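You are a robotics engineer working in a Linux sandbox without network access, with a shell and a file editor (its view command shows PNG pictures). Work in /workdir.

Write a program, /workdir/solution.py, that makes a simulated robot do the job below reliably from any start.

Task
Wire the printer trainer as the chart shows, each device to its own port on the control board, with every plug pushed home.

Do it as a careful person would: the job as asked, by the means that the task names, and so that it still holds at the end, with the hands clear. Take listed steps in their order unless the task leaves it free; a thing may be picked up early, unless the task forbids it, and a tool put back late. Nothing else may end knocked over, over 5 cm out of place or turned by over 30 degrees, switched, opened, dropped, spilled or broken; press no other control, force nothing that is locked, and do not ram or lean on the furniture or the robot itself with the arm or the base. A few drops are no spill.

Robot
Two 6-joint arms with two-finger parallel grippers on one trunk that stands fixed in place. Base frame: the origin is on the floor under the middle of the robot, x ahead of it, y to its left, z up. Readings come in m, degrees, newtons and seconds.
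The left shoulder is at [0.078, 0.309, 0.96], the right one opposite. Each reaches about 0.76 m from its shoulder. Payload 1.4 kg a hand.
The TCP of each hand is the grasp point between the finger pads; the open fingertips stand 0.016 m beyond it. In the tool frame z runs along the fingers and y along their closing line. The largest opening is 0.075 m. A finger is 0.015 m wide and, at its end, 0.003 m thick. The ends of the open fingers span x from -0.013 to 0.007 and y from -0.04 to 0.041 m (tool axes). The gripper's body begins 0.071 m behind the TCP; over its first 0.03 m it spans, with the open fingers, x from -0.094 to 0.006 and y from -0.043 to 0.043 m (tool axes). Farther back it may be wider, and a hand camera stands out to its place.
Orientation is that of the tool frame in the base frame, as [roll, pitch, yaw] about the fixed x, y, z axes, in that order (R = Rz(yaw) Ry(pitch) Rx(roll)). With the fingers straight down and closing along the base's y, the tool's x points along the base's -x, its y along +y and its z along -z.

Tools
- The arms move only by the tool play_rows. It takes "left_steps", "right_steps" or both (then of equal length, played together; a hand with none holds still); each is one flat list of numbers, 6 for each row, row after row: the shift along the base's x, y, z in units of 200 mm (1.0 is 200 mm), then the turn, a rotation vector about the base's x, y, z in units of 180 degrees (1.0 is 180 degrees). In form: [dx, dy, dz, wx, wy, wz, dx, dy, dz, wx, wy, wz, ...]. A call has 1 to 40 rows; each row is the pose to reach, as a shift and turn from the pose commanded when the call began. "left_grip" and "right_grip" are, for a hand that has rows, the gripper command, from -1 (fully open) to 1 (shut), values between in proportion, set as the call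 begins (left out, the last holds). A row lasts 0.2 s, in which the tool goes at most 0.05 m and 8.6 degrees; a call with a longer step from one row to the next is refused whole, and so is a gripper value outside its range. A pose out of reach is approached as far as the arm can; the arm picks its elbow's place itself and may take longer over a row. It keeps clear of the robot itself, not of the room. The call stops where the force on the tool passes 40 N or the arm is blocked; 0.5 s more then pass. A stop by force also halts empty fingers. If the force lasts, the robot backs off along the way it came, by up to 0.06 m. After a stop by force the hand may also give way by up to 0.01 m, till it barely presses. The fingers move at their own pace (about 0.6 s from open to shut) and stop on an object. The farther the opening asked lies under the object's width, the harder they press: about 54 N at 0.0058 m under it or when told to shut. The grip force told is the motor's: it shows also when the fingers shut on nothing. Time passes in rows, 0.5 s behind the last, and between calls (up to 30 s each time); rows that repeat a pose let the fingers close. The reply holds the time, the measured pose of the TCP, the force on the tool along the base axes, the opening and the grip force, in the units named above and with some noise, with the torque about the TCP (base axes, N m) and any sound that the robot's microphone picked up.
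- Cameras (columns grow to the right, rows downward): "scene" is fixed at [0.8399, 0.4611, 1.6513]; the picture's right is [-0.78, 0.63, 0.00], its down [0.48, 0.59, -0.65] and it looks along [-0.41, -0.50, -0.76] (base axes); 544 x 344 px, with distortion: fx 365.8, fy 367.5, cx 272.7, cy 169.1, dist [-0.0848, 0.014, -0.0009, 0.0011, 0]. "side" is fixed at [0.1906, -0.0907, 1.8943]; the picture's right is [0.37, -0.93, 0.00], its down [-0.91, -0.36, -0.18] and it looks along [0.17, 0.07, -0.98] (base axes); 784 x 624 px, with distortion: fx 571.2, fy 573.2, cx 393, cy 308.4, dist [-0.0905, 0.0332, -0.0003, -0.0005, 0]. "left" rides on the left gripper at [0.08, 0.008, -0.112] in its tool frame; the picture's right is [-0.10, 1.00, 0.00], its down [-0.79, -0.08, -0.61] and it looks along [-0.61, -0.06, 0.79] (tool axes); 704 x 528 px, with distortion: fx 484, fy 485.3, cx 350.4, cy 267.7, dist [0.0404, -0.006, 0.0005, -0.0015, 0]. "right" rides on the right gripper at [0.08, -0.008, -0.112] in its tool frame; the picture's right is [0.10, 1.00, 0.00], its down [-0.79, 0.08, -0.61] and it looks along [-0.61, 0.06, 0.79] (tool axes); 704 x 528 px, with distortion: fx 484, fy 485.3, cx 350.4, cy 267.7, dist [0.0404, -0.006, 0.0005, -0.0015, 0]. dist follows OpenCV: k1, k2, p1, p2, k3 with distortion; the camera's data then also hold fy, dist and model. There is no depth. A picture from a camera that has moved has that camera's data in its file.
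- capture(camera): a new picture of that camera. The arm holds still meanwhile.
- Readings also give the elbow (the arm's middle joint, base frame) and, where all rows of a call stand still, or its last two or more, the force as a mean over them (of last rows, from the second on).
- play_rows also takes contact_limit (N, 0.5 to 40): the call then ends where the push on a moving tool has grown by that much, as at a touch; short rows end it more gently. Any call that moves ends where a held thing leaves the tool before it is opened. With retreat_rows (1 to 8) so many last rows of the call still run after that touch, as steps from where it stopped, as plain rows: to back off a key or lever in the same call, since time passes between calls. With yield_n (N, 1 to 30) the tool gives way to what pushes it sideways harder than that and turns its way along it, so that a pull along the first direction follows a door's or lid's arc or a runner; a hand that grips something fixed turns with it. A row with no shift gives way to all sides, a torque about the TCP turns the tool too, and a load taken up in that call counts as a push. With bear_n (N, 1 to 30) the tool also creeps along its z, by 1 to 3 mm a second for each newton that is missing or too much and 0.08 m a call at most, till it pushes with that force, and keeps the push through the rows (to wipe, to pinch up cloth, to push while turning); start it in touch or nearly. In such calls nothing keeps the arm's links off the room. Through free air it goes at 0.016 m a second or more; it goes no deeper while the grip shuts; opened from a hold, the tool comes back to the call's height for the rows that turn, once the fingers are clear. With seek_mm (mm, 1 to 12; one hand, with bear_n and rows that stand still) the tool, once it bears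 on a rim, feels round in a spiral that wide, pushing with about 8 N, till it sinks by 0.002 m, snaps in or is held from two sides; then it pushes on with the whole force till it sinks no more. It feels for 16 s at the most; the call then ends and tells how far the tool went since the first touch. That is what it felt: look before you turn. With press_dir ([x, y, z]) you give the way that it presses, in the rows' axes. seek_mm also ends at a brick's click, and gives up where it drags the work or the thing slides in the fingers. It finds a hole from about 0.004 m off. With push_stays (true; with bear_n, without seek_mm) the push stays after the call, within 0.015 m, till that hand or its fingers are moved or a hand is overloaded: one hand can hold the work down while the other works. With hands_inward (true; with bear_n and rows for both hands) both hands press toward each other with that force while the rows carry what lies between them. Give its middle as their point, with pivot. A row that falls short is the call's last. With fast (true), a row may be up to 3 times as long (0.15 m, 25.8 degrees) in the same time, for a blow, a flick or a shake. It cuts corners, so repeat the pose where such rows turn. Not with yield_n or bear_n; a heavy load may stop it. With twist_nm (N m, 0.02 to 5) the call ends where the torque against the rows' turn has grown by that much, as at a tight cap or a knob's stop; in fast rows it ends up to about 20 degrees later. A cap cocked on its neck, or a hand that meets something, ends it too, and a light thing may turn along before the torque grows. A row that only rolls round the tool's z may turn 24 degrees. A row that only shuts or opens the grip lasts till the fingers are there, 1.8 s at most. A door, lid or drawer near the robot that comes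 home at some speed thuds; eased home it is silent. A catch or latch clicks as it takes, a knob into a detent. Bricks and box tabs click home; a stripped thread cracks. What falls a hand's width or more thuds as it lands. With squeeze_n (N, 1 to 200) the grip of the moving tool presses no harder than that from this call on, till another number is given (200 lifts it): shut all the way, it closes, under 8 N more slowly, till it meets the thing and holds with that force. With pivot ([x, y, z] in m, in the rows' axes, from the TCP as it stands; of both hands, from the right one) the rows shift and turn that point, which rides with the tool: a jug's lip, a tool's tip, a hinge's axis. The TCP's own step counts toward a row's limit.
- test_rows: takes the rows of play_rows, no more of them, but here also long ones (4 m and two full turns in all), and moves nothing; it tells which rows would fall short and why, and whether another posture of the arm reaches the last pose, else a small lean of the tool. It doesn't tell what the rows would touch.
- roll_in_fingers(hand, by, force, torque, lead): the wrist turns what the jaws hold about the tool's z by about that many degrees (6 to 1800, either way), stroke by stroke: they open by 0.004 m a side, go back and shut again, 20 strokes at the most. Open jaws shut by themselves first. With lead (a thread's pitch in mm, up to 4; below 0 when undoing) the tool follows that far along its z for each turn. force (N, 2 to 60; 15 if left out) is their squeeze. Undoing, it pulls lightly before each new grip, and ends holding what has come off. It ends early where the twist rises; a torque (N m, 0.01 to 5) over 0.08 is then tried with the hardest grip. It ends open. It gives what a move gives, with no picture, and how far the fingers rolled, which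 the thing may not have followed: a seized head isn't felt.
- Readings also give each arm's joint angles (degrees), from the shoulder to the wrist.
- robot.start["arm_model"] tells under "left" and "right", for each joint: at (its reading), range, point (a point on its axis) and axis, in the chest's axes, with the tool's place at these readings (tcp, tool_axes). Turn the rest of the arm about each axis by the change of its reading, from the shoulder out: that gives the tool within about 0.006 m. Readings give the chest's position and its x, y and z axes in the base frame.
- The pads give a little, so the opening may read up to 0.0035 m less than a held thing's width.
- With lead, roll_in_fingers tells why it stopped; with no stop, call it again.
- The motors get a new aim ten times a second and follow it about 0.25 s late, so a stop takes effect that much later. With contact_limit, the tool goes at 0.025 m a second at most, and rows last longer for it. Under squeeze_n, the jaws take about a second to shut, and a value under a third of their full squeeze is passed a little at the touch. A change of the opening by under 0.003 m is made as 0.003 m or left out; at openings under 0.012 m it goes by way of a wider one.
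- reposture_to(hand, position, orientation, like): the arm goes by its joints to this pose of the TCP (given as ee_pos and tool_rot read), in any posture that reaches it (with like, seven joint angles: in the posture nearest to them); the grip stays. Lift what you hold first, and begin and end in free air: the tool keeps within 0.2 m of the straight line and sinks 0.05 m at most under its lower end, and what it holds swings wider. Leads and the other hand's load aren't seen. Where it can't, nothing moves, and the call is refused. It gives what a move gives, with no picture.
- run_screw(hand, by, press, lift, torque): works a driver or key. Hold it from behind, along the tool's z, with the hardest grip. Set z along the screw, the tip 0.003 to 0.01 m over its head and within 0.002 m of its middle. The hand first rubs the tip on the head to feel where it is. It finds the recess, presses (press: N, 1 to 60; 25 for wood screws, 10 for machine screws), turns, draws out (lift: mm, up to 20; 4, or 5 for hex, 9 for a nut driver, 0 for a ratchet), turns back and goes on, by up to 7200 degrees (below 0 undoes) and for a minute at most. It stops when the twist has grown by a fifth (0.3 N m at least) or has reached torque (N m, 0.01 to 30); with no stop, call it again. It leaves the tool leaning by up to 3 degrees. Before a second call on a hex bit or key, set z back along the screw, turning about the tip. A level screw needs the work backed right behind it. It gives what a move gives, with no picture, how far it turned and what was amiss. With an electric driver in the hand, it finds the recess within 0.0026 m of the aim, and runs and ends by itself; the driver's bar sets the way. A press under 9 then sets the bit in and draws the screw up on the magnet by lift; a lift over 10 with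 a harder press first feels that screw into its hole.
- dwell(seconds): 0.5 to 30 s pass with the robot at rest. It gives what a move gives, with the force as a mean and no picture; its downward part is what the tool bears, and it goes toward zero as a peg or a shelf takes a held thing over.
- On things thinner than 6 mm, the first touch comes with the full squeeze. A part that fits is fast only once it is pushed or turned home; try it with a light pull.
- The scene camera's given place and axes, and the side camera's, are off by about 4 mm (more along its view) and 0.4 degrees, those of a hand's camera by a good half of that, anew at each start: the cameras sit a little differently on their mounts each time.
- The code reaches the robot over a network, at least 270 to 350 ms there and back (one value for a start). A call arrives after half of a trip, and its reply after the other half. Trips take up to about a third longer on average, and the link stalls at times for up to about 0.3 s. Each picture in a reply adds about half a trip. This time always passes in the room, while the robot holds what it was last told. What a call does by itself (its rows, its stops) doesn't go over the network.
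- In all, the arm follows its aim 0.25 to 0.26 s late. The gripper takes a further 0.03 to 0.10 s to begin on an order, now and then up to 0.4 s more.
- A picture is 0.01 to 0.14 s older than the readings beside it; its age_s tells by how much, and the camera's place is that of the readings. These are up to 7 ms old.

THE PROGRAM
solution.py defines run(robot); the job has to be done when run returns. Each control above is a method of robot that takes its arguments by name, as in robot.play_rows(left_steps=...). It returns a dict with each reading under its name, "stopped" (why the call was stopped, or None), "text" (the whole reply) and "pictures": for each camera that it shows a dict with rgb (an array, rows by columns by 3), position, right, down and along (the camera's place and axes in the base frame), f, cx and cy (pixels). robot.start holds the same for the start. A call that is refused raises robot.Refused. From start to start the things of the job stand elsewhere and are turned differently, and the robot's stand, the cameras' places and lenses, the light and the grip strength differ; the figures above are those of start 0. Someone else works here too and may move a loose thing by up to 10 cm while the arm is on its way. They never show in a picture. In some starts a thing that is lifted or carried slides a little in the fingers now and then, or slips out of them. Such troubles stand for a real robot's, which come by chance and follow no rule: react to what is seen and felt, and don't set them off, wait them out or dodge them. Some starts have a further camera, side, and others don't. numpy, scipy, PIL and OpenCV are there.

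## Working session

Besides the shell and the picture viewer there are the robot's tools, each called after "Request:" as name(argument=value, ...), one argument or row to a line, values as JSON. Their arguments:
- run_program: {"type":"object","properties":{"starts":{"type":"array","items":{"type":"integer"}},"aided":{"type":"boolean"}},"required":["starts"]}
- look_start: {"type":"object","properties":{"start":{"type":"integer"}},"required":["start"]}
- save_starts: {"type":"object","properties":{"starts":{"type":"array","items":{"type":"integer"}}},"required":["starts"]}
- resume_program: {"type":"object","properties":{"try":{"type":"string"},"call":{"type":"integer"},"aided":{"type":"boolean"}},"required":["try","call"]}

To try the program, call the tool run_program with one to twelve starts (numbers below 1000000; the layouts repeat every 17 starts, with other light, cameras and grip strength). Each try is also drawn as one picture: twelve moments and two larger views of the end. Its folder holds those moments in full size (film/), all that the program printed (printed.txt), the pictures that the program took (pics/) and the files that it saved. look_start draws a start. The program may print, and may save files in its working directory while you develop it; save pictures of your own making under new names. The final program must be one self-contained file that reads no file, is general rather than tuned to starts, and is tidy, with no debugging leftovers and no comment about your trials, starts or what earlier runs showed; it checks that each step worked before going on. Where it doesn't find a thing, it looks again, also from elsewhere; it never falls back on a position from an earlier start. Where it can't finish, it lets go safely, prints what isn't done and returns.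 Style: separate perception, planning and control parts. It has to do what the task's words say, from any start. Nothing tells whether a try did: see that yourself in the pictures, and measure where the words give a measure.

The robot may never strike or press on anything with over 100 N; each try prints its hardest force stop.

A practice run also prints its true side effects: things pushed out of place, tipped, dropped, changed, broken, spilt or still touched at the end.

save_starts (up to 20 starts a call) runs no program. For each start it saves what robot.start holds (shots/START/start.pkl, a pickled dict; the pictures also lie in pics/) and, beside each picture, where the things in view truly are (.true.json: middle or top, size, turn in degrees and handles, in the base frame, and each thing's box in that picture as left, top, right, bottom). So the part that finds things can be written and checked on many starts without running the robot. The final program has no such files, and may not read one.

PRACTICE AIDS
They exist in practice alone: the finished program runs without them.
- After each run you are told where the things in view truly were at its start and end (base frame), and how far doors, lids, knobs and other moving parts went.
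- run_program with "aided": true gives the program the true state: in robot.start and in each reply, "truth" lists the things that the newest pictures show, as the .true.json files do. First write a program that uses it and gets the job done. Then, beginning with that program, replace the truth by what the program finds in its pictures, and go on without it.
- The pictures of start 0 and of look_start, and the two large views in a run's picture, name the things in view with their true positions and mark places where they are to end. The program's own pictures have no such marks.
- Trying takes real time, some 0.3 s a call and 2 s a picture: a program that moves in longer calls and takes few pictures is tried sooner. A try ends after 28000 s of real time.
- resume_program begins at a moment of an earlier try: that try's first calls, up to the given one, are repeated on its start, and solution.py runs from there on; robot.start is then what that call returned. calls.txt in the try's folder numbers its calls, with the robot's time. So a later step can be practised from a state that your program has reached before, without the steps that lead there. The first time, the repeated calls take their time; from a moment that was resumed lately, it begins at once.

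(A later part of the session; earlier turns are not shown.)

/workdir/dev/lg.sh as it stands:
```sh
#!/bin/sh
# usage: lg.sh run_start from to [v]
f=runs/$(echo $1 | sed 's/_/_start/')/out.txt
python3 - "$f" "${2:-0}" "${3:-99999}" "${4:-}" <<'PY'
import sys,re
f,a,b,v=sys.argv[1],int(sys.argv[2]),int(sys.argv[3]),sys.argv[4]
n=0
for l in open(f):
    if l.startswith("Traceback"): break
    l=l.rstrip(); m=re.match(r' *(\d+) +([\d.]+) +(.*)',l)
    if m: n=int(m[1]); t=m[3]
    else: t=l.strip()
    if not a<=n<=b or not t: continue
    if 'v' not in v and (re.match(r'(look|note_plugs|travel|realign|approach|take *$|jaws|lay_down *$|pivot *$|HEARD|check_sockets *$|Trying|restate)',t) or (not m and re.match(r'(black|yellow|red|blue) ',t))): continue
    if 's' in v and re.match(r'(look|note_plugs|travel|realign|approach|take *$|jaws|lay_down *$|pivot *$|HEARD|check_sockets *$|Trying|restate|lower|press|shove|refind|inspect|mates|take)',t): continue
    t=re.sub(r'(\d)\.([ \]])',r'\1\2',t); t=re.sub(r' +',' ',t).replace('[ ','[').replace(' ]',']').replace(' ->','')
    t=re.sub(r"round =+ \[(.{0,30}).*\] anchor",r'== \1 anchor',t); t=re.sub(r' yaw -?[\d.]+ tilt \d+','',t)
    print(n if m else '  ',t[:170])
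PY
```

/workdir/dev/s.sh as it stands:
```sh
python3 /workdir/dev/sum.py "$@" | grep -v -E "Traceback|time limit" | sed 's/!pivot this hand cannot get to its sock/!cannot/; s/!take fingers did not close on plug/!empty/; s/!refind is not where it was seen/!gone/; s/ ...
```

```bash
cd /workdir && for s in 51 52 55 58 59; do sh dev/s.sh 038_$s | cut -c1-200; done
```

```text
## 038_start51
 chk0
36 pX+ v2 L[-75 266 6] c6 t75 Pl76> !shove a pose is out of reach lay
71 pX+ v2 R[-38 -283 5] c6 t80 Pl77>17 g16 LO-62 e =pE
132 EXTRUDER v2 R[-164 -38 7] c8 t77 Pl78>29 g29 e =EXTRUDER
189 pX+ v2 R[-94 180 19] c6 t94 Pl95>23 g22 LO58 e =pX
251 XM v2 R[-149 86 13] c9 t62s Pl66s>35s g34 Pl35s>34s g28 Pl29s>35s g36 Pt37s>32s g33 Pt32s>20s lay
367 XM v7 R UNPLUG POP@391 g20 LO21? g17 g17 e =pY
438 YM v4 R[-72 -21 36] c6 t76 Pl82>50 P g47l49>50 P g49l49>53 P g52l52>53 P g59l59>48 lay
594 YM v3 R[-26 -47 22] c10 t-71 CABLE lay
616 YM v3 R[-18 -146 20] c8 t-81 lay
645 YM v5 R[-65 -162 20] c9 t-90 lay
679 YM v5 R[-3 -168 23] c9 t-89 lay
712 YM v3 R UNPLUG POP@728 g16 LO20? e =pY
754 YM v5 R[-148 -122 11] c8 t78 Pl86>22 g22 e =YM
820 pX+ v2 R[-188 170 7] c7 t72 Pl76>15 g15 LO-14 e e =pZ
915 ZM v2 R[-188 -22 11] c8 t55 Pl63>31 g26 g31 e =ZM
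983 pX v3 R[-141 -218 5] c6 t74 Pl76>14 g12 LO58 e =pX
1047 XM v2 R[-168 70 10] c5 t79 Pl80>19 g19 e =XM
1101 pSTOP v3 L[5 270 6] c10 t75 P !cannot lay
1133 pSTOP v3 R[-112 174 19] c6 t87 Pl88>41 P g39l41>42 P g41l41> !sit lay
1229 pSTOP v3 R[-52 194 23] c10 t47s P !gauge there is no bare spot to gauge o lay
1271 pSTOP v3 L[-66 221 12] c10 t-88 lay
1300 pSTOP v3 R[-120 222 9] c7 t67s Pl75s>15s g15 LO-102? e E! g14 sw e =pSTOP
1419 END STOP v2 R UNPLUG !empty chk9
1455 END STOP v3 R[-140 -102 16] c6 t70 Pl74>34 g34 e =END STOP
1512 pFAN v3 R[48 -219 6] c3 t74 Pl74>12 g11 LO-23 e =pFAN
1577 FAN v2 R[-190 -15 10] c6 t76 Pl76>35 g35 E! g34 e STOP =FAN
1667 pHEAT v3 L[116 258 6] c15 RAKE
1679 pHEAT v3 L[155 252 6] c16 RAKE
1691 pHEAT v3 L[55 256 6] c15 RAKE STOP
1703 pHEAT v3 L[37 262 6] c16 RAKE
1715 pHEAT v4 L[-33 265 6] c11 t73 P !cannot lay
1744 pHEAT v3 R[-109 180 19] c8 t89s Pl93>40 P g40l40>41 P g41l40>41 P g41l40>41 P g41l42>42 lay
1899 pHEAT v3 R[-89 -213 8] c8 t77s Pl79>33 g32 LO-64? e =pHEAT
1960 HEATER v7 R UNPLUG POP@1984 LO-179? e =pHEAT
2007 HEATER v7 R UNPLUG POP@2033 LO-139? e =pHEAT
2055 HEATER v2 R[-209 -185 6] c6 t75s Pl79>41 P g36l36>30 g30 e =HEATER chk14
All plugs are home.
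2145 4764 end, cpu 421 real 6599 mem 376
## 038_start52
 chk0
37 pX+ v2 L[-70 241 6] c3 t75 Pl76>19 g18 LO144 e =pX
94 XM v2 L[-174 137 9] c6 t70 Pl68>57 P !gauge could not be gauged lay
151 XM v2 L[-42 260 8] c6 t73 Pl74>42 P g37l42>39 P g39l39>26 g26 e STOP =XM
263 pY+ v2 L[-190 193 6] c3 t74 Pl76>21 g17 LO23 e =pY
322 YM v3 R[-186 21 11] c8 t57 P !shove a pose is out of reach lay
356 YM v2 R[-1 -140 19] c7 t-77 lay
382 YM v6 R[-19 -145 18] c8 t-54 STOP lay
416 YM v5 R[-48 -172 25] c8 t99 Pl100> STOP lay
458 YM v2 L UNPLUG POP@474 g17 LO20? e =pY
498 YM v2 R[-170 42 8] c10 t80 Pl95>-0 !gauge could not be gauged lay
561 YM v7 R UNPLUG POP@586 g34 LO105? e =pZ
612 ZM v3 R[-154 16 12] c10 t-62s lay
639 ZM v2 L[-116 160 25] c6 t71 Pl72>23 g23 e =ZM
698 pY+ v2 R[-176 -243 6] c5 t73 Pl76>20 g20 LO-63 e =pE
757 EXTRUDER v2 R[-166 -41 9] c9 t73 Pl76>28 g29 P !cannot lay
810 EXTRUDER v4 R[-21 -142 22] c8 t69 Pl73>27 g27 P !cannot lay
857 EXTRUDER v7 R UNPLUG POP@881 g19 LO62? e =pE
907 EXTRUDER v7 R UNPLUG POP@932 g18 LO-17? e =pE
958 EXTRUDER v5 R[-164 -70 17] c5 t25s !turned
984 EXTRUDER v2 R[-152 -88 13] c11 t29s !turned
995 EXTRUDER v2 R[-167 -95 11] c11 t47 g43 e =EXTRUDER
1036 pY v2 R[-112 -224 10] c14 t90 CABLE lay
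1057 pY v2 R[-60 -174 21] c8 t73s Pl72s>28s g28 LO18? e =pY
1117 YM v2 R[-142 21 19] c10 t74s P !pivot there is no wall to tip against lay
1144 YM v3 R[-21 -136 22] c10 t101 CABLE lay
1166 YM v2 R UNPLUG !travel a pose is out of reach
1171 YM v6 L UNPLUG POP@1192 LO17? e =pY
1211 YM v2 R[-157 41 13] c8 t77 Pl77>19 g17 e =YM
1270 pSTOP v3 L[8 242 6] c5 t75 Pl75>26 g23 LO-97 e =pSTOP
1339 END STOP v2 R[-176 -106 11] c5 t53 Pl57>19 g19 e =END STOP
1395 pFAN v3 R[58 -280 6] c4 t76 Pl73>0 g1 !overtipped lay
1446 pFAN v3 R[-91 -179 21] c2 t74 Pl79>18 g18 LO-25 e =pFAN
1511 FAN v2 L[-191 -14 10] c8 t66 Pl73>27 g27 E! g44 Pl27?>29 g27 e STOP =FAN
1601 pHEAT v3 L[132 279 7] c14 t125 P !cannot lay
1628 pHEAT v3 R[-123 -193 22] c5 t93s Pl92s>27s g27 LO-183? e =pHEAT
1693 HEATER v2 R[-159 -154 12] c6 t74s Pl74s>27s g27 e =HEATER chk14
All plugs are home.
1774 4214 end, cpu 438 real 5927 mem 388
## 038_start55
 chk0
37 pX+ v2 R[-124 224 6] c2 t74 Pl74>25 g20 LO60 e =pX
97 XM v2 R[-180 85 10] c7 t76 Pl88>19 g18 e =XM
154 pY+ v2 R[-93 290 7] c6 t87 Pl86>15 g15 LO-16 e =pZ
217 ZM v2 R[-184 -20 11] c6 t61 Pt65>16 g16 e =ZM
273 pY+ v3 R[15 -229 5] c4 t79 Pl86>17 g17 LO-55 e =pE
337 EXTRUDER v2 R[-197 -75 10] c5 t62 Pt66>14 g13 e =EXTRUDER
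394 pY v2 R[-115 -251 7] c6 t73 Pl76>27 g27 LO17 e =pY
459 YM v2 R[-163 39 9] c6 t74 Pl74>30 g29 e =YM
518 pSTOP v3 L[11 289 6] c10 t-85 lay
545 pSTOP v3 R[-35 199 18] c6 t82s Pl85>22 g23 LO-105? e =pSTOP
608 END STOP v2 R[-148 -67 12] c7 t73s Pt73s>22s g21 e =END STOP
667 pFAN v3 R[79 -221 6] c5 t76 Pl76>13 g13 LO-23 e =pFAN
732 FAN v3 R[-213 -32 8] c7 t64 Pl68>21 g21 e =FAN
793 pHEAT v3 L[83 248 6] c11 t-64 lay
822 pHEAT v3 R[-8 198 19] c6 t77s Pl78>109 P !cannot lay
867 pHEAT v3 R[-108 178 19] c6 t74s Pl74>28 g29 LO-67? e e g34 sw e sw e =pHEAT
1017 HEATER v2 R[-150 -38 12] c6 t78s Pl79s>34s g35 e =HEATER chk14
All plugs are home.
1095 2412 end, cpu 178 real 3673 mem 422
## 038_start58
 chk0
37 pX+ v2 L[-86 296 6] c4 t72 Pl76>21 g20 LO63 e =pX
94 XM v2 R[-184 53 11] c7 t73 Pl74>21 g20 e =XM
149 pY+ v2 L[-170 247 7] c4 t52 Pl51>71 Pl70>22 g22 LO23 e =pY
223 YM v7 R UNPLUG POP@248 LO63? e STOP =pY
270 YM v2 R[-168 36 11] c6 t55 Pl55>23 g23 e =YM
320 pZ+ v2 R[-29 -247 6] c4 t75 Pl77>12 g11 LO-63 e =pE
381 EXTRUDER v2 R[-186 -49 11] c9 t61s Pl62s>32s g33 e STOP STOP e STOP =EXTRUDER
463 pZ v2 R[-159 -240 7] c5 t74 Pl75>23 g21 LO97 e =pZ
521 ZM v2 L[-189 101 10] c6 t72 Pl74>24 g22 E! g23 E! g24 sw E! g24 !sweep left arm is held back lay
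634 ZM v2 L[-104 211 14] c7 t29s !gone
645 ZM v4 L[-98 214 12] c9 t-92s lay
674 ZM v2 L UNPLUG POP@688 LO56? e =pZ
705 ZM v3 L[-139 96 20] c7 t42 Pl51>48 P g46l46>9 g10 P !cannot STOP
776 ZM STOP v7 L UNPLUG POP@805 LO97? e =pZ
823 ZM v2 L[-154 126 10] c10 t-77s lay
849 ZM v3 L[-46 166 25] c6 t32s !turned
863 ZM v2 L[-39 163 24] c8 t-80s lay
909 ZM v3 L[-19 211 13] c10 t-94 CABLE !empty
924 ZM v2 L[-31 213 12] c8 t86s P !pivot there is no wall to tip against lay
950 ZM v2 L[-8 221 12] c8 t74s Pl104s?>104s P !pivot there is no wall to tip against lay
984 ZM v2 L UNPLUG POP@999 lay
1009 pZ v2 L[-68 260 9] c9 t-85s lay
1035 pZ v2 L[-70 178 21] c9 t122s P !cannot lay
1060 pZ v2 L[-112 179 20] c9 t83s P !pivot there is no wall to tip against lay
1086 pZ v3 L[-198 225 10] c10 t-86s lay
1115 pZ v2 L[-120 216 15] c10 t-87s lay
1139 pZ v2 L[-27 182 21] c9 t95s P !pivot there is no wall to tip against lay
1164 pZ v2 L[-52 235 10] c10 t120s P !cannot lay
1193 pZ v2 L[-31 198 21] c9 t82s Pl85s>56s P g51l50s>49s P !cannot lay
1257 pZ v2 L[-166 259 9] c10 t76 Pl81>17 g16 P !cannot lay
1310 pZ v2 L[-133 252 6] c6 t70 Pl76>16 g15 P !cannot lay
1356 pZ v2 L[-78 202 19] c5 t55 Pl50>30 g29 LO98 e =pZ
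1412 ZM v7 R UNPLUG POP@1438 LO62? e =pZ
1462 ZM v2 R[-150 -27 10] c11 t-70s lay
1486 ZM v2 L[-87 159 24] c4 t33 P g36l36>27 g26 e =ZM
1547 pSTOP v3 L[-8 284 6] c10 t75 P !cannot lay
1575 pSTOP v3 R[-171 138 6] c7 t84 Pl87>19 g19 LO-101 e =pSTOP
1645 END STOP v7 R UNPLUG POP@1670 LO-57? e e =pSTOP
1712 END STOP v7 R UNPLUG POP@1737 g20 LO-99? e =pSTOP
1764 END STOP v7 R UNPLUG POP@1789 lay
1799 pSTOP v4 R[-110 -176 25] c5 t48 Pl51>18 g17 LO-99 e =pSTOP
1859 END STOP v2 R[-171 -160 8] c4 t72 Pl74>28 g28 e =END STOP
1915 pFAN v3 R[106 -236 7] c9 t-64 lay
1943 pFAN v3 R[-31 -177 18] c3 t78 Pl79>17 g15 LO-138 e =pFAN
2004 FAN v2 R[-152 -172 10] c10 t84s Pl74s>34s g32 E! g32 E! g31 sw E! g31 sw E! g32 sw E! g32 sw e =FAN
2167 pHEAT v3 L[152 203 6] c15 RAKE
2180 pHEAT v3 L[152 203 6] c15 RAKE
2192 pHEAT v3 L[188 187 6] c16 RAKE
2204 pHEAT v3 L[45 219 7] c11 t73s P !cannot lay
2232 pHEAT v3 R[-169 138 6] c8 t85 Pl87>25 g23 LO-56 e =pHEAT
2298 HEATER v2 R[-186 -68 8] c6 t79 Pl77>
2334 5237 end, cpu 418 real 7201 mem 409
## 038_start59
 chk0
36 pX+ v2 R[-54 220 6] c2 t81 Pl85>55 P g70l73>15 g14 LO55 e =pX
117 XM v2 R[-181 89 8] c4 t70 Pl72> STOP lay
154 XM v3 R[-175 198 10] c6 t70s Pt70s>53s P g52t49s>37s g37 Pt37s>28s g29 e =XM
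248 pY+ v2 R[-103 311 6] c6 t94 Pl92>14 g13 LO15 e =pY
310 YM v2 R[-177 76 11] c6 t63 Pl68> STOP lay
344 YM v3 R[-152 216 12] c8 t76s Pt81s> STOP POP@380 lay chk2
405 pY+ v2 R[-24 -247 6] c4 t74 Pl76>24 g22 LO-61 e =pE
470 EXTRUDER v2 R[-174 -45 8] c5 t75 Pt75>27 g25 e =EXTRUDER
529 pY+ v2 R[-9 -74 21] c8 t55 Pt58>26 g23 LO105away e STOP =pZ
592 ZM v2 R[-145 114 13] c12 t76 CABLE lay
612 ZM v3 R[-67 213 14] c4 t46 Pl48>29 g28 e =ZM
668 pY v2 R[-182 -258 7] c8 t71 Pl77>93 Pt97>27 g20 P !cannot lay
731 pY v2 R[-25 161 22] c6 t75 Pl81>11 !gauge is too deep in fingers lay
777 pY v2 R[-41 147 30] c7 t77 Pl81>28 g26 LO19away e =pY
838 YM v7 R UNPLUG POP@865 lay
874 pY v3 L[-47 169 25] c3 t25 !sit lay
902 pY v3 R[-75 171 28] c3 t26s P g39t38s>20s g22 LO17? e =pY
968 YM STOP STOP
983 YM v7 R UNPLUG POP@1010 LO63? e =pY
1032 YM v7 R UNPLUG POP@1059 LO24? e =pY
1079 YM v7 R UNPLUG POP@1104 lay
1113 pY v2 R[-48 172 25] c9 t-71s lay
1139 pY v2 L[-6 191 20] c6 t51 Pl66>58 P g4 P !cannot lay
1186 pY v8 L[-11 310 6] c6 t71 P !shove a pose is out of reach lay
1228 pY v2 L[-40 253 7] c8 t71 Pl76>83 Pl84>87 Pl86>88 P !pivot there is no wall to tip against lay
1294 pY v2 L[-42 191 19] c7 t70 Pl76>10 g9 P !cannot lay
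1343 pY v2 R[-92 188 19] c7 t67 Pl71>17 g15 LO22away e =pY
1404 YM v7 R UNPLUG POP@1430 lay
1439 pY v2 R[-85 182 26] c6 t73s Pt81s>21s g20 LO16? e =pY
1502 YM v2 R[-190 22 10] c10 t74s Pt77s> !inspect has slipped out lay
1538 YM v3 R[-1 -70 24] c5 t50s P g49t49s>40s P g37t36s>30s g28 e =YM
1615 pSTOP v3 L[-5 230 6] c14 t94 CABLE lay
1639 pSTOP v3 R[-29 182 19] c6 t85s Pt85s>20s g31 LO-102? e STOP STOP Pt3s?>12s g72 Pl0s>3s g0 !overtipped lay
1747 pSTOP v3 R[-81 163 20] c7 t77 Pl76>7 g7 LO-56 e =pSTOP
1809 END STOP v7 R UNPLUG POP@1835 LO-98? e =pSTOP
1857 END STOP v4 R[-145 42 10] c14 t83 CABLE lay
1882 END STOP v2 R[-157 -196 9] c5 t63 Pl68>24 g23 e =END STOP
1934 pFAN v3 R[85 -285 6] c5 t75 Pl77>17 g14 LO-140 e STOP =pFAN
2000 FAN v2 R[-169 -120 8] c8 t83s Pl78>70 Pl72>30 g30 Pl29>32 g33 e STOP =FAN
2107 pHEAT v3 R[175 210 6] c13 t125 !turned
2120 pHEAT v3 L[175 210 6] c14 t89 P !cannot lay
2151 pHEAT v3 R[-32 179 19] c8 t88 Pl90>18 g32 LO-186away g18 e =pHEAT
2224 HEATER
2228 4942 end, cpu 489 real 7201 mem 418
```

```bash
cd /workdir && for s in 62 63 65 67; do sh dev/s.sh 038_$s | cut -c1-200; done; tail -qn 2 runs/036_*/out.txt | cut -c1-200
```

```text
## 038_start62
 chk0
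36 pX+ v2 R[-96 229 6] c6 t93 Pl93>60 P g71l64>8 g8 LO61 e =pX
113 XM v2 R[-184 89 11] c8 t74 Pl75>53 P g5 g11 e =XM
179 pY+ v2 L[-161 308 8] c6 t73 Pl76>12 g12 LO27 !insert a pose is out of reach lay
231 pY+ v2 R[-64 173 22] c7 t92s P !pivot there is no wall to tip against lay
259 pY+ v2 R[-106 167 22] c8 t92s P !pivot there is no wall to tip against lay
287 pY+ v4 R[-149 95 13] c4 t65 Pl71>22 g23 LO18 e =pY
349 YM v3 R[-151 68 11] c7 t68s Pt72s>21s g23 e =YM
407 pZ+ v6 R[-131 -281 9] c5 t72 Pl72>28 g28 LO-63 e =pE
471 EXTRUDER v2 R[-148 -22 12] c11 t82 Pt69s>49s P g47t47s>35s g34 Pt34s>31s g32 Pt32s>27s g28 Pt28s>27s lay
602 EXTRUDER v4 R[-70 -152 35] c6 t75 Pl75>18 g22 e =EXTRUDER
660 pZ v2 R[-65 -220 6] c4 t73 Pl75>22 g22 LO99 e =pZ
720 ZM v2 L[-197 91 10] c7 t65 Pl63>30 g29 e =ZM
776 pSTOP v3 L[1 246 6] c10 t-88 lay
802 pSTOP v3 R[-91 175 19] c5 t76s Pl74>30 g31 LO-107? e e g29 sw e =pSTOP
936 END STOP v2 R[-147 -51 12] c7 t67 Pl70s>25s g24 e =END STOP
993 pFAN v3 R[178 -216 6] c11 t83 Pl83>10 g10 LO-14 e =pFAN
1053 FAN v2 R[-179 -51 10] c6 t75 Pl82>18 g17 e =FAN
1111 pHEAT v3 L[82 250 6] c11 t-74 lay
1138 pHEAT v3 R[-90 182 19] c5 t78 Pl80>74 Pl74>17 g19 LO-64 e e =pHEAT
1234 HEATER v2 R[-150 -76 11] c6 t69s Pl73s>21s g22 Pt102s> !shove a pose is out of reach lay
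1295 HEATER v3 R UNPLUG POP@1311 LO-178? E! g22 e =pHEAT
1349 HEATER v4 R[-78 -64 30] c12 t-25 CABLE !empty
1366 HEATER v2 R[-79 -63 30] c10 t71 !turned
1374 HEATER v2 R[-78 -64 31] c8 t67 Pl83>15 g14 e =HEATER chk14
All plugs are home.
1449 3193 end, cpu 262 real 5114 mem 408
## 038_start63
 chk0
36 pX+ v2 R[-115 234 6] c3 t71 Pl77>13 g12 LO58 e =pX
103 XM v2 R UNPLUG POP@118 g20 LO20? e STOP =pY
143 YM v2 R[-171 39 10] c7 t60 Pl62>27 g26 e =YM
200 pX+ v2 R[-58 292 7] c10 t94 Pl102>7 g78 Pl112>-12 g43 P !cannot lay
272 pX+ v2 L[-153 232 6] c5 t73 Pl77>54 P g52l49>20 g19 LO185 e STOP !gauge is too deep in fingers lay
385 pX+ v3 R[-44 214 10] c8 t83 !empty
405 pX+ v2 L[-192 208 9] c7 t73 Pl79> !shove a pose is out of reach lay
446 pX+ v4 R[5 197 13] c8 t76s !turned
462 pX+ v2 R[5 194 18] c4 t93 Pt96>22 g20 LO96 e =pZ
522 ZM v3 R[-93 99 30] c11 t-83 CABLE lay
546 ZM v2 R[-22 176 21] c8 t-92s lay
571 ZM v2 L[-33 213 10] c10 t91s Pl71s?>68s Pl69s>69s Pl70s>68s Pl82s>29s g25 e =ZM
665 pX+ v6 R[-121 -253 7] c4 t74 Pl75>26 g21 LO21 e =pE
736 EXTRUDER v2 R[-189 18 10] c7 t63 Pt68>19 g47 Pt-10?>47 P g24 e STOP =EXTRUDER
811 pX v2 R[-25 -291 6] c6 t74 Pl74>30 g30 LO56 e STOP =pX
872 XM v2 R[-171 76 7] c4 t73 Pl74>55 P g60l60>14 g15 e STOP =XM
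947 pSTOP v3 R[-95 208 7] c14 RAKE
959 pSTOP v4 R[-101 227 7] c15 t-101 CABLE !empty
979 pSTOP v4 R[-101 227 7] c13 t-70 CABLE !empty
997 pSTOP v4 R[-99 209 8] c15 RAKE
1011 pSTOP v3 R[-99 209 8] c14 RAKE
1023 pSTOP v3 R[-94 253 12] c14 t-83 CABLE lay
1048 pSTOP v3 R[-28 254 6] c8 t68 Pl69>7 g6 LO23 e =pSTOP
1109 END STOP v5 R[-87 -22 39] c10 t103s Pt71s>34s g33 e =END STOP
1179 pFAN v3 R[82 -269 6] c4 t76 Pl76>12 g12 LO-22 e =pFAN
1241 FAN v2 R[-180 -13 9] c5 t58 Pl62>27 g26 e =FAN
1310 pHEAT v3 L[132 287 6] c12 t73 P !cannot lay
1339 pHEAT v3 R[-91 199 18] c7 t88 Pl92>8 g8 LO-51 e =pHEAT
1407 HEATER v2 R[-160 -84 9] c6 t68 Pl69>27 g28 e =HEATER chk14
1489 FAN v0 L UNPLUG POP@1502 sw E! g21 sw E! g21 sw E! g18 P !cannot lay
1580 FAN POP, THUD@1581 !search a plug has come out chk12
1606 pFAN v3 R[-128 221 13] c6 t72s Pl72s>18s g19 LO-23? e =pFAN
1669 FAN v6 R UNPLUG POP@1694 POP, POP@1696 LO-56? e e =pFAN chk11
1775 FAN v2 R[-160 -66 14] c8 t75s Pl72s>44s P g40l39s>33s g32 sw Pt69s> STOP lay
1866 FAN v2 R UNPLUG POP@1880 LO-18? e STOP =pFAN
1905 FAN v3 R UNPLUG POP@1920 lay
1930 pFAN v4 R[-146 -52 11] c11 t-61 CABLE !empty
1947 pFAN v7 R[-88 -168 21] c5 t52 P g51l51>32s !inspect has slipped out lay
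2008 pFAN v4 R[-143 -187 13] c10 t80 CABLE !empty
2024 pFAN v4 R[-3 -285 15] c5 t71 Pl92?>94 Pl92?>100 Pl98?>115 P !cannot lay
2080 pFAN v4 R[-62 -224 16] c5 t19 !empty
2102 pFAN v3 R[-147 -126 12] c11 t-105s lay
2130 pFAN v3 R[-95 -228 18] c6 t76 Pl77>-8 g84 Pl89> STOP lay
2197 pFAN v4 R[42 -198 23] c6 t90s !gone
2209 pFAN v3 R[-23 -173 20] c11 t-73s lay
2237 pFAN v3 R[-74 -174 20] c8 t-89s lay
2267 pFAN v3 R[-72 -213 14] c4 t72s
2274 5236 end, cpu 513 real 7201 mem 425
## 038_start65
 chk0
36 pX+ v2 L[-160 294 7] c5 t74 P g61l61>16 g16 LO188 e =pX
103 XM v2 L[-154 150 9] c9 t86 Pt87>10 g7 P !cannot lay
151 XM v3 L[-18 210 19] c3 t26 e =XM
186 pY+ v2 L[-79 248 6] c5 t74 Pl75>89 Pt90>20 g20 LO26 e =pY
260 YM v2 R[-179 11 13] c8 t60s Pt67s>21s g20 e =YM
316 pZ+ v11 R[-88 -268 6] c9 t76 Pl75>20 g20 LO56away e =pE
395 EXTRUDER v3 L[-148 57 14] c11 t-49s lay
424 EXTRUDER v2 R[-107 -167 23] c6 t69s Pt70s>20s g19 e =EXTRUDER
483 pZ v2 R[-27 -280 7] c13 t86 CABLE lay
500 pZ v2 R[-2 -279 7] c14 t89 CABLE lay
517 pZ v2 R[-28 -281 7] c9 t73 Pl77>25 g24 LO95 e =pZ
579 ZM v2 L[-191 100 11] c9 t53 P !gauge could not be gauged lay
631 ZM v3 L[-135 218 10] c5 t71 P !sit lay
662 ZM v2 L[-45 213 12] c4 t67 Pl79>12 g11 e =ZM
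719 pSTOP v3 L[12 249 7] c6 t73 Pl76>22 g19 P !cannot lay
766 pSTOP v3 L[5 224 6] c6 t73 Pt74>16 g16 P !cannot lay
816 pSTOP v3 L[-79 190 18] c8 t79 Pl77>9 g9 P !cannot lay
866 pSTOP v3 L[38 223 7] c10 t-65 lay
894 pSTOP v3 L[-13 201 18] c10 t-93 lay
920 pSTOP v3 L[101 215 6] c14 t-88 CABLE lay
945 pSTOP v3 L[17 242 7] c13 t-80 CABLE lay
969 pSTOP v3 R[-57 196 20] c9 t96 Pl101>94 P !shove a pose is out of reach lay
1021 pSTOP v3 R[-51 252 6] c8 t74 Pl76>25 g24 LO-102 e STOP =pSTOP
1077 END STOP v2 R[-160 -53 10] c7 t66s Pl72s>24s g24 e =END STOP
1134 pFAN v3 R[51 -267 6] c4 t72 P !sit lay
1166 pFAN v3 R[-30 -179 19] c7 t55 Pl64>15 g15 LO-23away e =pFAN
1226 FAN v4 R[-213 -35 8] c9 t54s Pl59>35 g36 Pl36>26 g26 e =FAN
1310 pHEAT v3 L[178 237 6] c14 t-55 lay
1340 pHEAT v3 R[-115 -167 21] c3 t77s Pl76>25 g25 LO-184? e =pHEAT
1406 HEATER v7 R UNPLUG POP@1432 LO-98? e =pHEAT
1452 HEATER v7 R UNPLUG POP@1478 LO-138? e =pHEAT
1500 HEATER v7 R UNPLUG POP@1527 lay
1536 pHEAT v4 R[-125 -184 24] c3 t27 LO-177 e =pHEAT
1578 HEATER v2 R[-192 -238 6] c7 t64 Pl68>26 g25 P g25 Pt26>25 g24 P g25 P g25 lay
1676 HEATER v2 R[-103 -200 18] c6 t73 Pl77> !sit lay
1721 HEATER THUD@1722 v3 R[-45 -186 21] c7 t77 Pl86>20 g19 e e g19 sw e =HEATER chk14
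All plugs are home.
1852 4187 end, cpu 373 real 5915 mem 408
## 038_start67
 chk0
37 pX+ v2 L[-190 239 7] c4 t75 Pl76>18 g18 LO63 e =pX
97 XM v3 R[-171 51 11] c7 t54 Pl51>19 g19 P !cannot lay
144 XM v6 R[-21 -8 24] c6 t62 Pl64>24 g23 e =XM
207 pY+ v2 L[-77 284 7] c6 t70 Pl74>18 g18 LO24 e =pY
269 YM v2 R[-178 20 13] c9 t58 Pl55>18 g18 e =YM
322 pZ+ v3 R[-25 -263 6] c6 t72 Pl64>25 g26 LO-61 e STOP =pE
385 EXTRUDER v2 R[-168 -43 8] c5 t72 Pl74>26 g25 e =EXTRUDER
440 pZ v2 R[-122 -231 6] c7 t72 Pl73>18 g17 LO96 e =pZ
498 ZM v2 L[-188 101 10] c6 t75 Pl77>13 g13 E! g15 e =ZM
573 pSTOP v3 L[-14 292 6] c10 t77 !turned
591 pSTOP v3 L[-45 290 6] c14 t85 CABLE lay
614 pSTOP v3 R[-178 144 6] c7 t83 Pl86>36 g39 Pl37>21 g33 LO-109 e =pSTOP
707 END STOP v3 R[-213 -147 7] c5 t68 Pl70>24 g24 e =END STOP
768 pFAN v3 R[110 -274 6] c7 t67 Pl66>1 g0 !overtipped lay
821 pFAN v3 R[-94 -234 9] c4 t69s Pl71>28 g27 LO-140? e =pFAN
886 FAN v2 R[-167 -105 8] c9 t79 Pl76>44 g44 Pl45>45 g43 Pl44>42 g73 Pl46>25 g22 P !cannot lay
996 FAN v2 R[-61 -224 13] c10 t80 Pl82>39 g37 e =FAN
1060 pHEAT v3 L[132 286 6] c16 RAKE
1071 pHEAT v3 L[52 247 6] c12 t-73 lay
1099 pHEAT v3 R[-182 128 7] c7 t82 Pl83>33 g33 LO-65away e =pHEAT
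1169 HEATER v7 R UNPLUG POP@1194 lay
1203 pHEAT v4 R[-123 -175 24] c3 t83 Pl87>14 g15 LO-61 e =pHEAT
1267 HEATER v3 R[-161 -90 9] c5 t67s Pl65>26 g26 e =HEATER chk14
All plugs are home.
1335 3001 end, cpu 253 real 4418 mem 378
All plugs are home.
1470 3200.1  end, cpu 200 real 3963 mem 325

1509 3334.4            end, cpu 195 real 4305 mem 327

1543 3609.1      end, cpu 309 real 4301 mem 314

1495 3232.4        end, cpu 192 real 4302 mem 324

1450 3258.9        end, cpu 213 real 4303 mem 327
All plugs are home.
1403 3094.1  end, cpu 245 real 4257 mem 322

1547 3308.8          end, cpu 191 real 4301 mem 330

1506 3295.4          end, cpu 179 real 4305 mem 316
```

```bash
cd /workdir && cat dev/lo.py dev/rl.py; sh dev/lg.sh 038_56 740 905 | cut -c1-200 | head -90
```

```text
import sys,re,glob; a=sys.argv[1:]; sys.argv=['x']
exec(open('/workdir/dev/rl.py').read())
# pictures of the first search view after each lay-out that was seated
ims=[]
for name in a[2:]:
  for f in sorted(glob.glob('/workdir/runs/'+(name.replace('_','_start') if '_' in name else name+'_start*')+'/out.txt')):
    nm=f.split('/')[-2].replace('_start','_'); R=RunLog(nm); state=0
    for l in open(f):
        m=re.match(r' *(\d+) +([\d.]+) +(.*)',l)
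        if not m: continue
        n,s=int(m[1]),m[3]
        if s.startswith('lay_out ->'): state=1; lo=s[11:]
        elif s.startswith('round =') and state==1: state=2
        elif s.startswith('look') and state==2:
            state=0; im=picture(R,n,float(a[1])); cv2.putText(im,re.sub(r'[ .]+',' ',lo),(3,28),0,.4,(255,0,0),1); ims.append(im)
c=int(a[0]); ims+=[0*ims[0]]*(-len(ims)%c)
sheet('/workdir/pics/m1.png',[ims[i:i+c] for i in range(0,len(ims),c)]); print(len(ims))
exec(open('/workdir/dev/load.py').read())
import json,os
from PIL import Image
class RunLog:
    def __init__(s,name):
        s.dir=glob.glob('/workdir/runs/'+name.replace('_','_start'))[0]; s.L=pickle.load(open(s.dir+'/log.pkl','rb')); s.start=int(name.split('_')[1])
        F=sorted([f for f in glob.glob(s.dir+'/pics/*.png') if not os.path.basename(f).startswith('000')],key=lambda f:int(os.path.basename(f).split('_')[0]))
        s.idx={e['n']:i for i,e in enumerate(s.L)}
        caps=[int(l.split()[0]) for l in open(s.dir+'/calls.txt') if 'capture' in l]; s.F=dict(zip(caps[::-1],F[::-1]))
    def entry(s,n): return s.L[s.idx[n]]
    def scene(s,n):
        e=s.entry(n); sc=Scene(); sc.chart=e['chart']; sc.loose=[Plug(*p) for p in e['loose']]
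        for k,f in zip(sc.sockets,e['filled']): k.filled=f
        return sc
    def view(s,n):
        e=s.entry(n); f=s.F[n]; d=json.load(open(f[:-3]+'json')); d['rgb']=np.array(Image.open(f).convert('RGB')); v=View(d); v.raw=v.pose
        v.pose,v.tool,v.white,v.registered=e['pose'],e['tool'],e['white'],e['registered']; v.mask_hand(e['mount'],e['gap']); return v
    def sight(s,n): v=s.view(n); return Evidence(v,v.white,s.scene(n))
    def hold(s,n): h=s.entry(n)['hold']; return h and Hold(*h)
    def truth(s,n):
        B=np.r_[CENTRES[s.start%17],.74]; return [(t['name'],np.array(t['centre'])-B,t['yaw'],t['tilt']) for t in s.entry(n)['truth'] or [] if 'plug' in t['name']]
def picture(R,n,k=1,plugs=()):
    v=R.view(n); im=(255*np.clip(v.rgb/v.white*.8,0,1)**.75).astype(np.uint8)[:440].copy(); draw(v,plugs,im); im=cv2.resize(im,None,fx=k,fy=k,interpolation=cv2.INTER_AREA); cv2.putText(im,'%s:%d'%(R.start,n),(3,14),0,.5,(255,255,0),1); return im
if __name__=='__main__' and sys.argv[0].endswith('rl.py'):
    cols,k=int(sys.argv[1]),float(sys.argv[2]); ims=[]
    for a in sys.argv[3:]:
        if '_' in a: R=RunLog(a)
        else: ims.append(picture(R,int(a),k))
    sheet('/workdir/pics/m1.png',[ims[i:i+cols] for i in range(0,len(ims),cols)])
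740 lower off [1.6 0.4 0.9] F [-6.7 -4.9 2.7]
744 inspect hold [5.3 0.4 15.1] 76.5 side q46.45 tip [-94.1 274.7 51.3] gap 10.8 [err [0.1 -0.4 3]]
744 take gap 10.8
748 inspect hold [4 0.6 16.3] 70.4 side q44.05 tip [-111.5 162 14.8] gap 10.8 [err [-0.3 0.7 1.3]]
749 shove 3.0 off [1.5 -1.1 1.8] [90 -29 -0] F [5 5.9 -1.4]
750 feel -0.9 wall [-111 150 17] 90
752 shove 2.2 off [-0.7 2.5 1.2] [91 -29 -1] F [3.9 5.1 -3.6]
753 shove 2.6 off [-0 0.9 -0.1] [90 -27 -0] F [-5 -2.1 1.9]
754 shove 2.7 off [-0.7 -0.6 -1.4] [90 -17 -0] F [-5.9 -2.8 3.5]
755 shove 2.6 off [-0.7 0.1 -3.3] [90 -3 0] F [-4.9 -3.4 0.9]
755 swivel goal 21 hold [-5 0.6 21.9] 29.4 side
758 inspect hold [-5.6 0.6 21.7] 28.6 side q44.15 tip [-112.8 162.3 16.3] gap 11.1 [err [-0.6 2 -1.5]]
763 shove 0.0 off [0.4 0.2 13.9] [90 -3 1] F [1.6 2.8 8.7]
763 sink 20 True
765 inspect hold [-3.7 0.3 18.4] 27.1 side G q44.65 tip [-119.8 165.4 14.2] gap 11.1 [err [0.4 0.7 1.6]]
765 gauge hold [-3.7 0.3 18.4] 27.1 side G
767 lay_out [-175 16 7] [-1 -18 17] bend 0
772 inspect hold [-3.4 0.1 18.2] 28.9 side G q48.14 tip [-60.2 82.9 43.3] gap 11.1 [err [-0.1 -0.5 1.2]]
774 lower off [-0.3 -0.3 -1.3] F [-2.8 -1.8 4]
775 press 1 tip [-47.8 75.2 33.1]
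776 shove 5.2 off [-0 1.9 3.8] [0 -29 0] F [-6.5 -3.3 7.5]
776 enter port Y True [2.3 0.2 -1.3] slid 3 [2.3 1.8]
777 press 12 tip [-53.8 80.2 31.4]
778 press 16 tip [-55.3 81.8 27.6]
778 push_home SNAP
779 insert SEATED port Y
782 check_socket port Y 0.78/1.0 filled [err [-1.1 -0 0.2]]
782 == 'Y MOTOR' anchor port Y
787 mates ([[-85.338, 0.0, 192.246, 140.444, 2.0]], [])
789 mates ([[-2.385, 0.0, 197.293, 123.891, 4.808]], [])
791 mates ([[-3.222, 0.0, 197.293, 123.891, 4.389]], [])
793 mates ([[-4.592, 0.0, 197.293, 123.891, 3.704]], [])
795 mates ([[-99.0, 0.0, 197.388, 123.489, 2.0]], [])
797 mates ([[-13.655, 0.0, 197.331, 123.492, 2.0]], [])
797 search 7 views 0 found
797 choose_move right UNPLUG cost 11.5 hold [-0.4 0 13.2] 21.0
803 lower off [-1.6 -0.2 -0.8] F [-2.4 0 2.1]
807 inspect hold [-1.4 0.5 13.2] 17.6 G q44.45 tip [-58.6 80.9 50.5] gap 16.1 [err [-0.3 2.2 -0.5]]
807 take gap 16.1
807 unplug True
809 lay_out [-175 63 7] [91 0 -8] bend 0
814 inspect hold [-1.4 0.6 12.8] 19.7 G q47.28 tip [-51.8 75.9 43.4] gap 16.0 [err [0.6 1 -0.9]]
818 lower off [0.3 -0.6 -1] F [-0.8 -1.1 2.6]
819 press 1 tip [-61.4 84.8 30.5]
820 shove 5.2 off [-0.7 -0.2 3.5] [90 -20 0] F [4.2 2.7 5.9]
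820 enter port Y True [-0.1 1.6 -4.3] slid 3 [1.8 -0.7]
821 press 12 tip [-55.8 80.5 28.7]
822 press 16 tip [-56.7 82.5 24.7]
822 push_home SNAP
823 insert SEATED port Y
826 check_socket port Y 0.78/-0.5 filled [err [-0.1 -0 1.2]]
826 == 'Y MOTOR' anchor port Y
831 mates ([[-99.0, 0.0, 48.166, 92.122, 3.394]], [])
833 mates ([[-99.0, 0.0, 48.196, 92.062, 3.397]], [])
835 mates ([[-93.294, 0.0, 48.196, 92.062, 3.397]], [])
837 mates ([], [])
839 mates ([[-16.501, 0.0, 48.383, 92.157, 3.392]], [])
841 mates ([[-43.744, 0.0, 48.482, 92.045, 3.398]], [])
841 search 7 views 0 found
841 choose_move right UNPLUG cost 12.5 hold [-0.4 0 13.2] 21.0
848 lower off [-0.8 0.8 -0] F [-0.4 0.8 3.1]
852 inspect hold [-0.2 0.4 13.8] 18.7 G q43.71 tip [-52.8 84.4 61.9] gap 16.0 [err [-0.1 1.6 -1.1]]
852 take gap 16.0
852 unplug True
854 lay_out [-175 25 7] [91 -1 -8] bend 0
859 inspect hold [-0 0.5 13.2] 21.9 G q47.87 tip [-51.4 75 42.1] gap 16.0 [err [-0 1.4 -0.3]]
863 lower off [-0.7 0.1 -2] F [-3.8 -2.8 2.2]
864 press 1 tip [-61.2 83.6 31]
865 shove 5.2 off [-0.9 0.9 3.1] [90 -21 0] F [4 0.9 7.2]
865 enter port Y True [-0 1.2 -4.1] slid 3 [0.6 -0.9]
866 press 12 tip [-54.9 79.3 28.6]
867 press 16 tip [-55.1 81.5 24.8]
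867 push_home SNAP
868 insert SEATED port Y
871 check_socket port Y 0.77/0.0 filled [err [-0.1 -0 0.2]]
871 == 'Y MOTOR' anchor port Y
876 mates ([], [])
878 mates ([], [])
880 mates ([[-18.85, 0.0, 13.861, 84.152, 1.49], [-99.0, 0.0, 26.51, 270.851, 0.0]], [])
882 mates ([[-99.0, 0.0, 14.157, 83.897, 1.614], [-99.0, 0.0, 26.51, 270.851, 0.0]], [])
884 mates ([[-44.737, 0.0, 14.157, 83.897, 1.614]], [])
886 mates ([[-27.566, 0.0, 14.157, 83.897, 1.614]], [])
886 search 7 views 0 found
886 choose_move right UNPLUG cost 13.5 hold [-0.4 0 13.2] 21.0
892 lower off [-1.3 -0.8 -1.5] F [-0.8 -0.5 2.2]
896 inspect hold [-2.5 0.6 12.4] 17.8 q45.29 tip [-57.1 81.4 49] gap 16.1 [err [0.1 0.9 -0]]
896 take gap 16.1
896 unplug True
899 shove 0.0 off [-3.8 0.9 0.6] [-60 26 -1] F [-5.3 0.3 3.7]
899 sink 11 False
```

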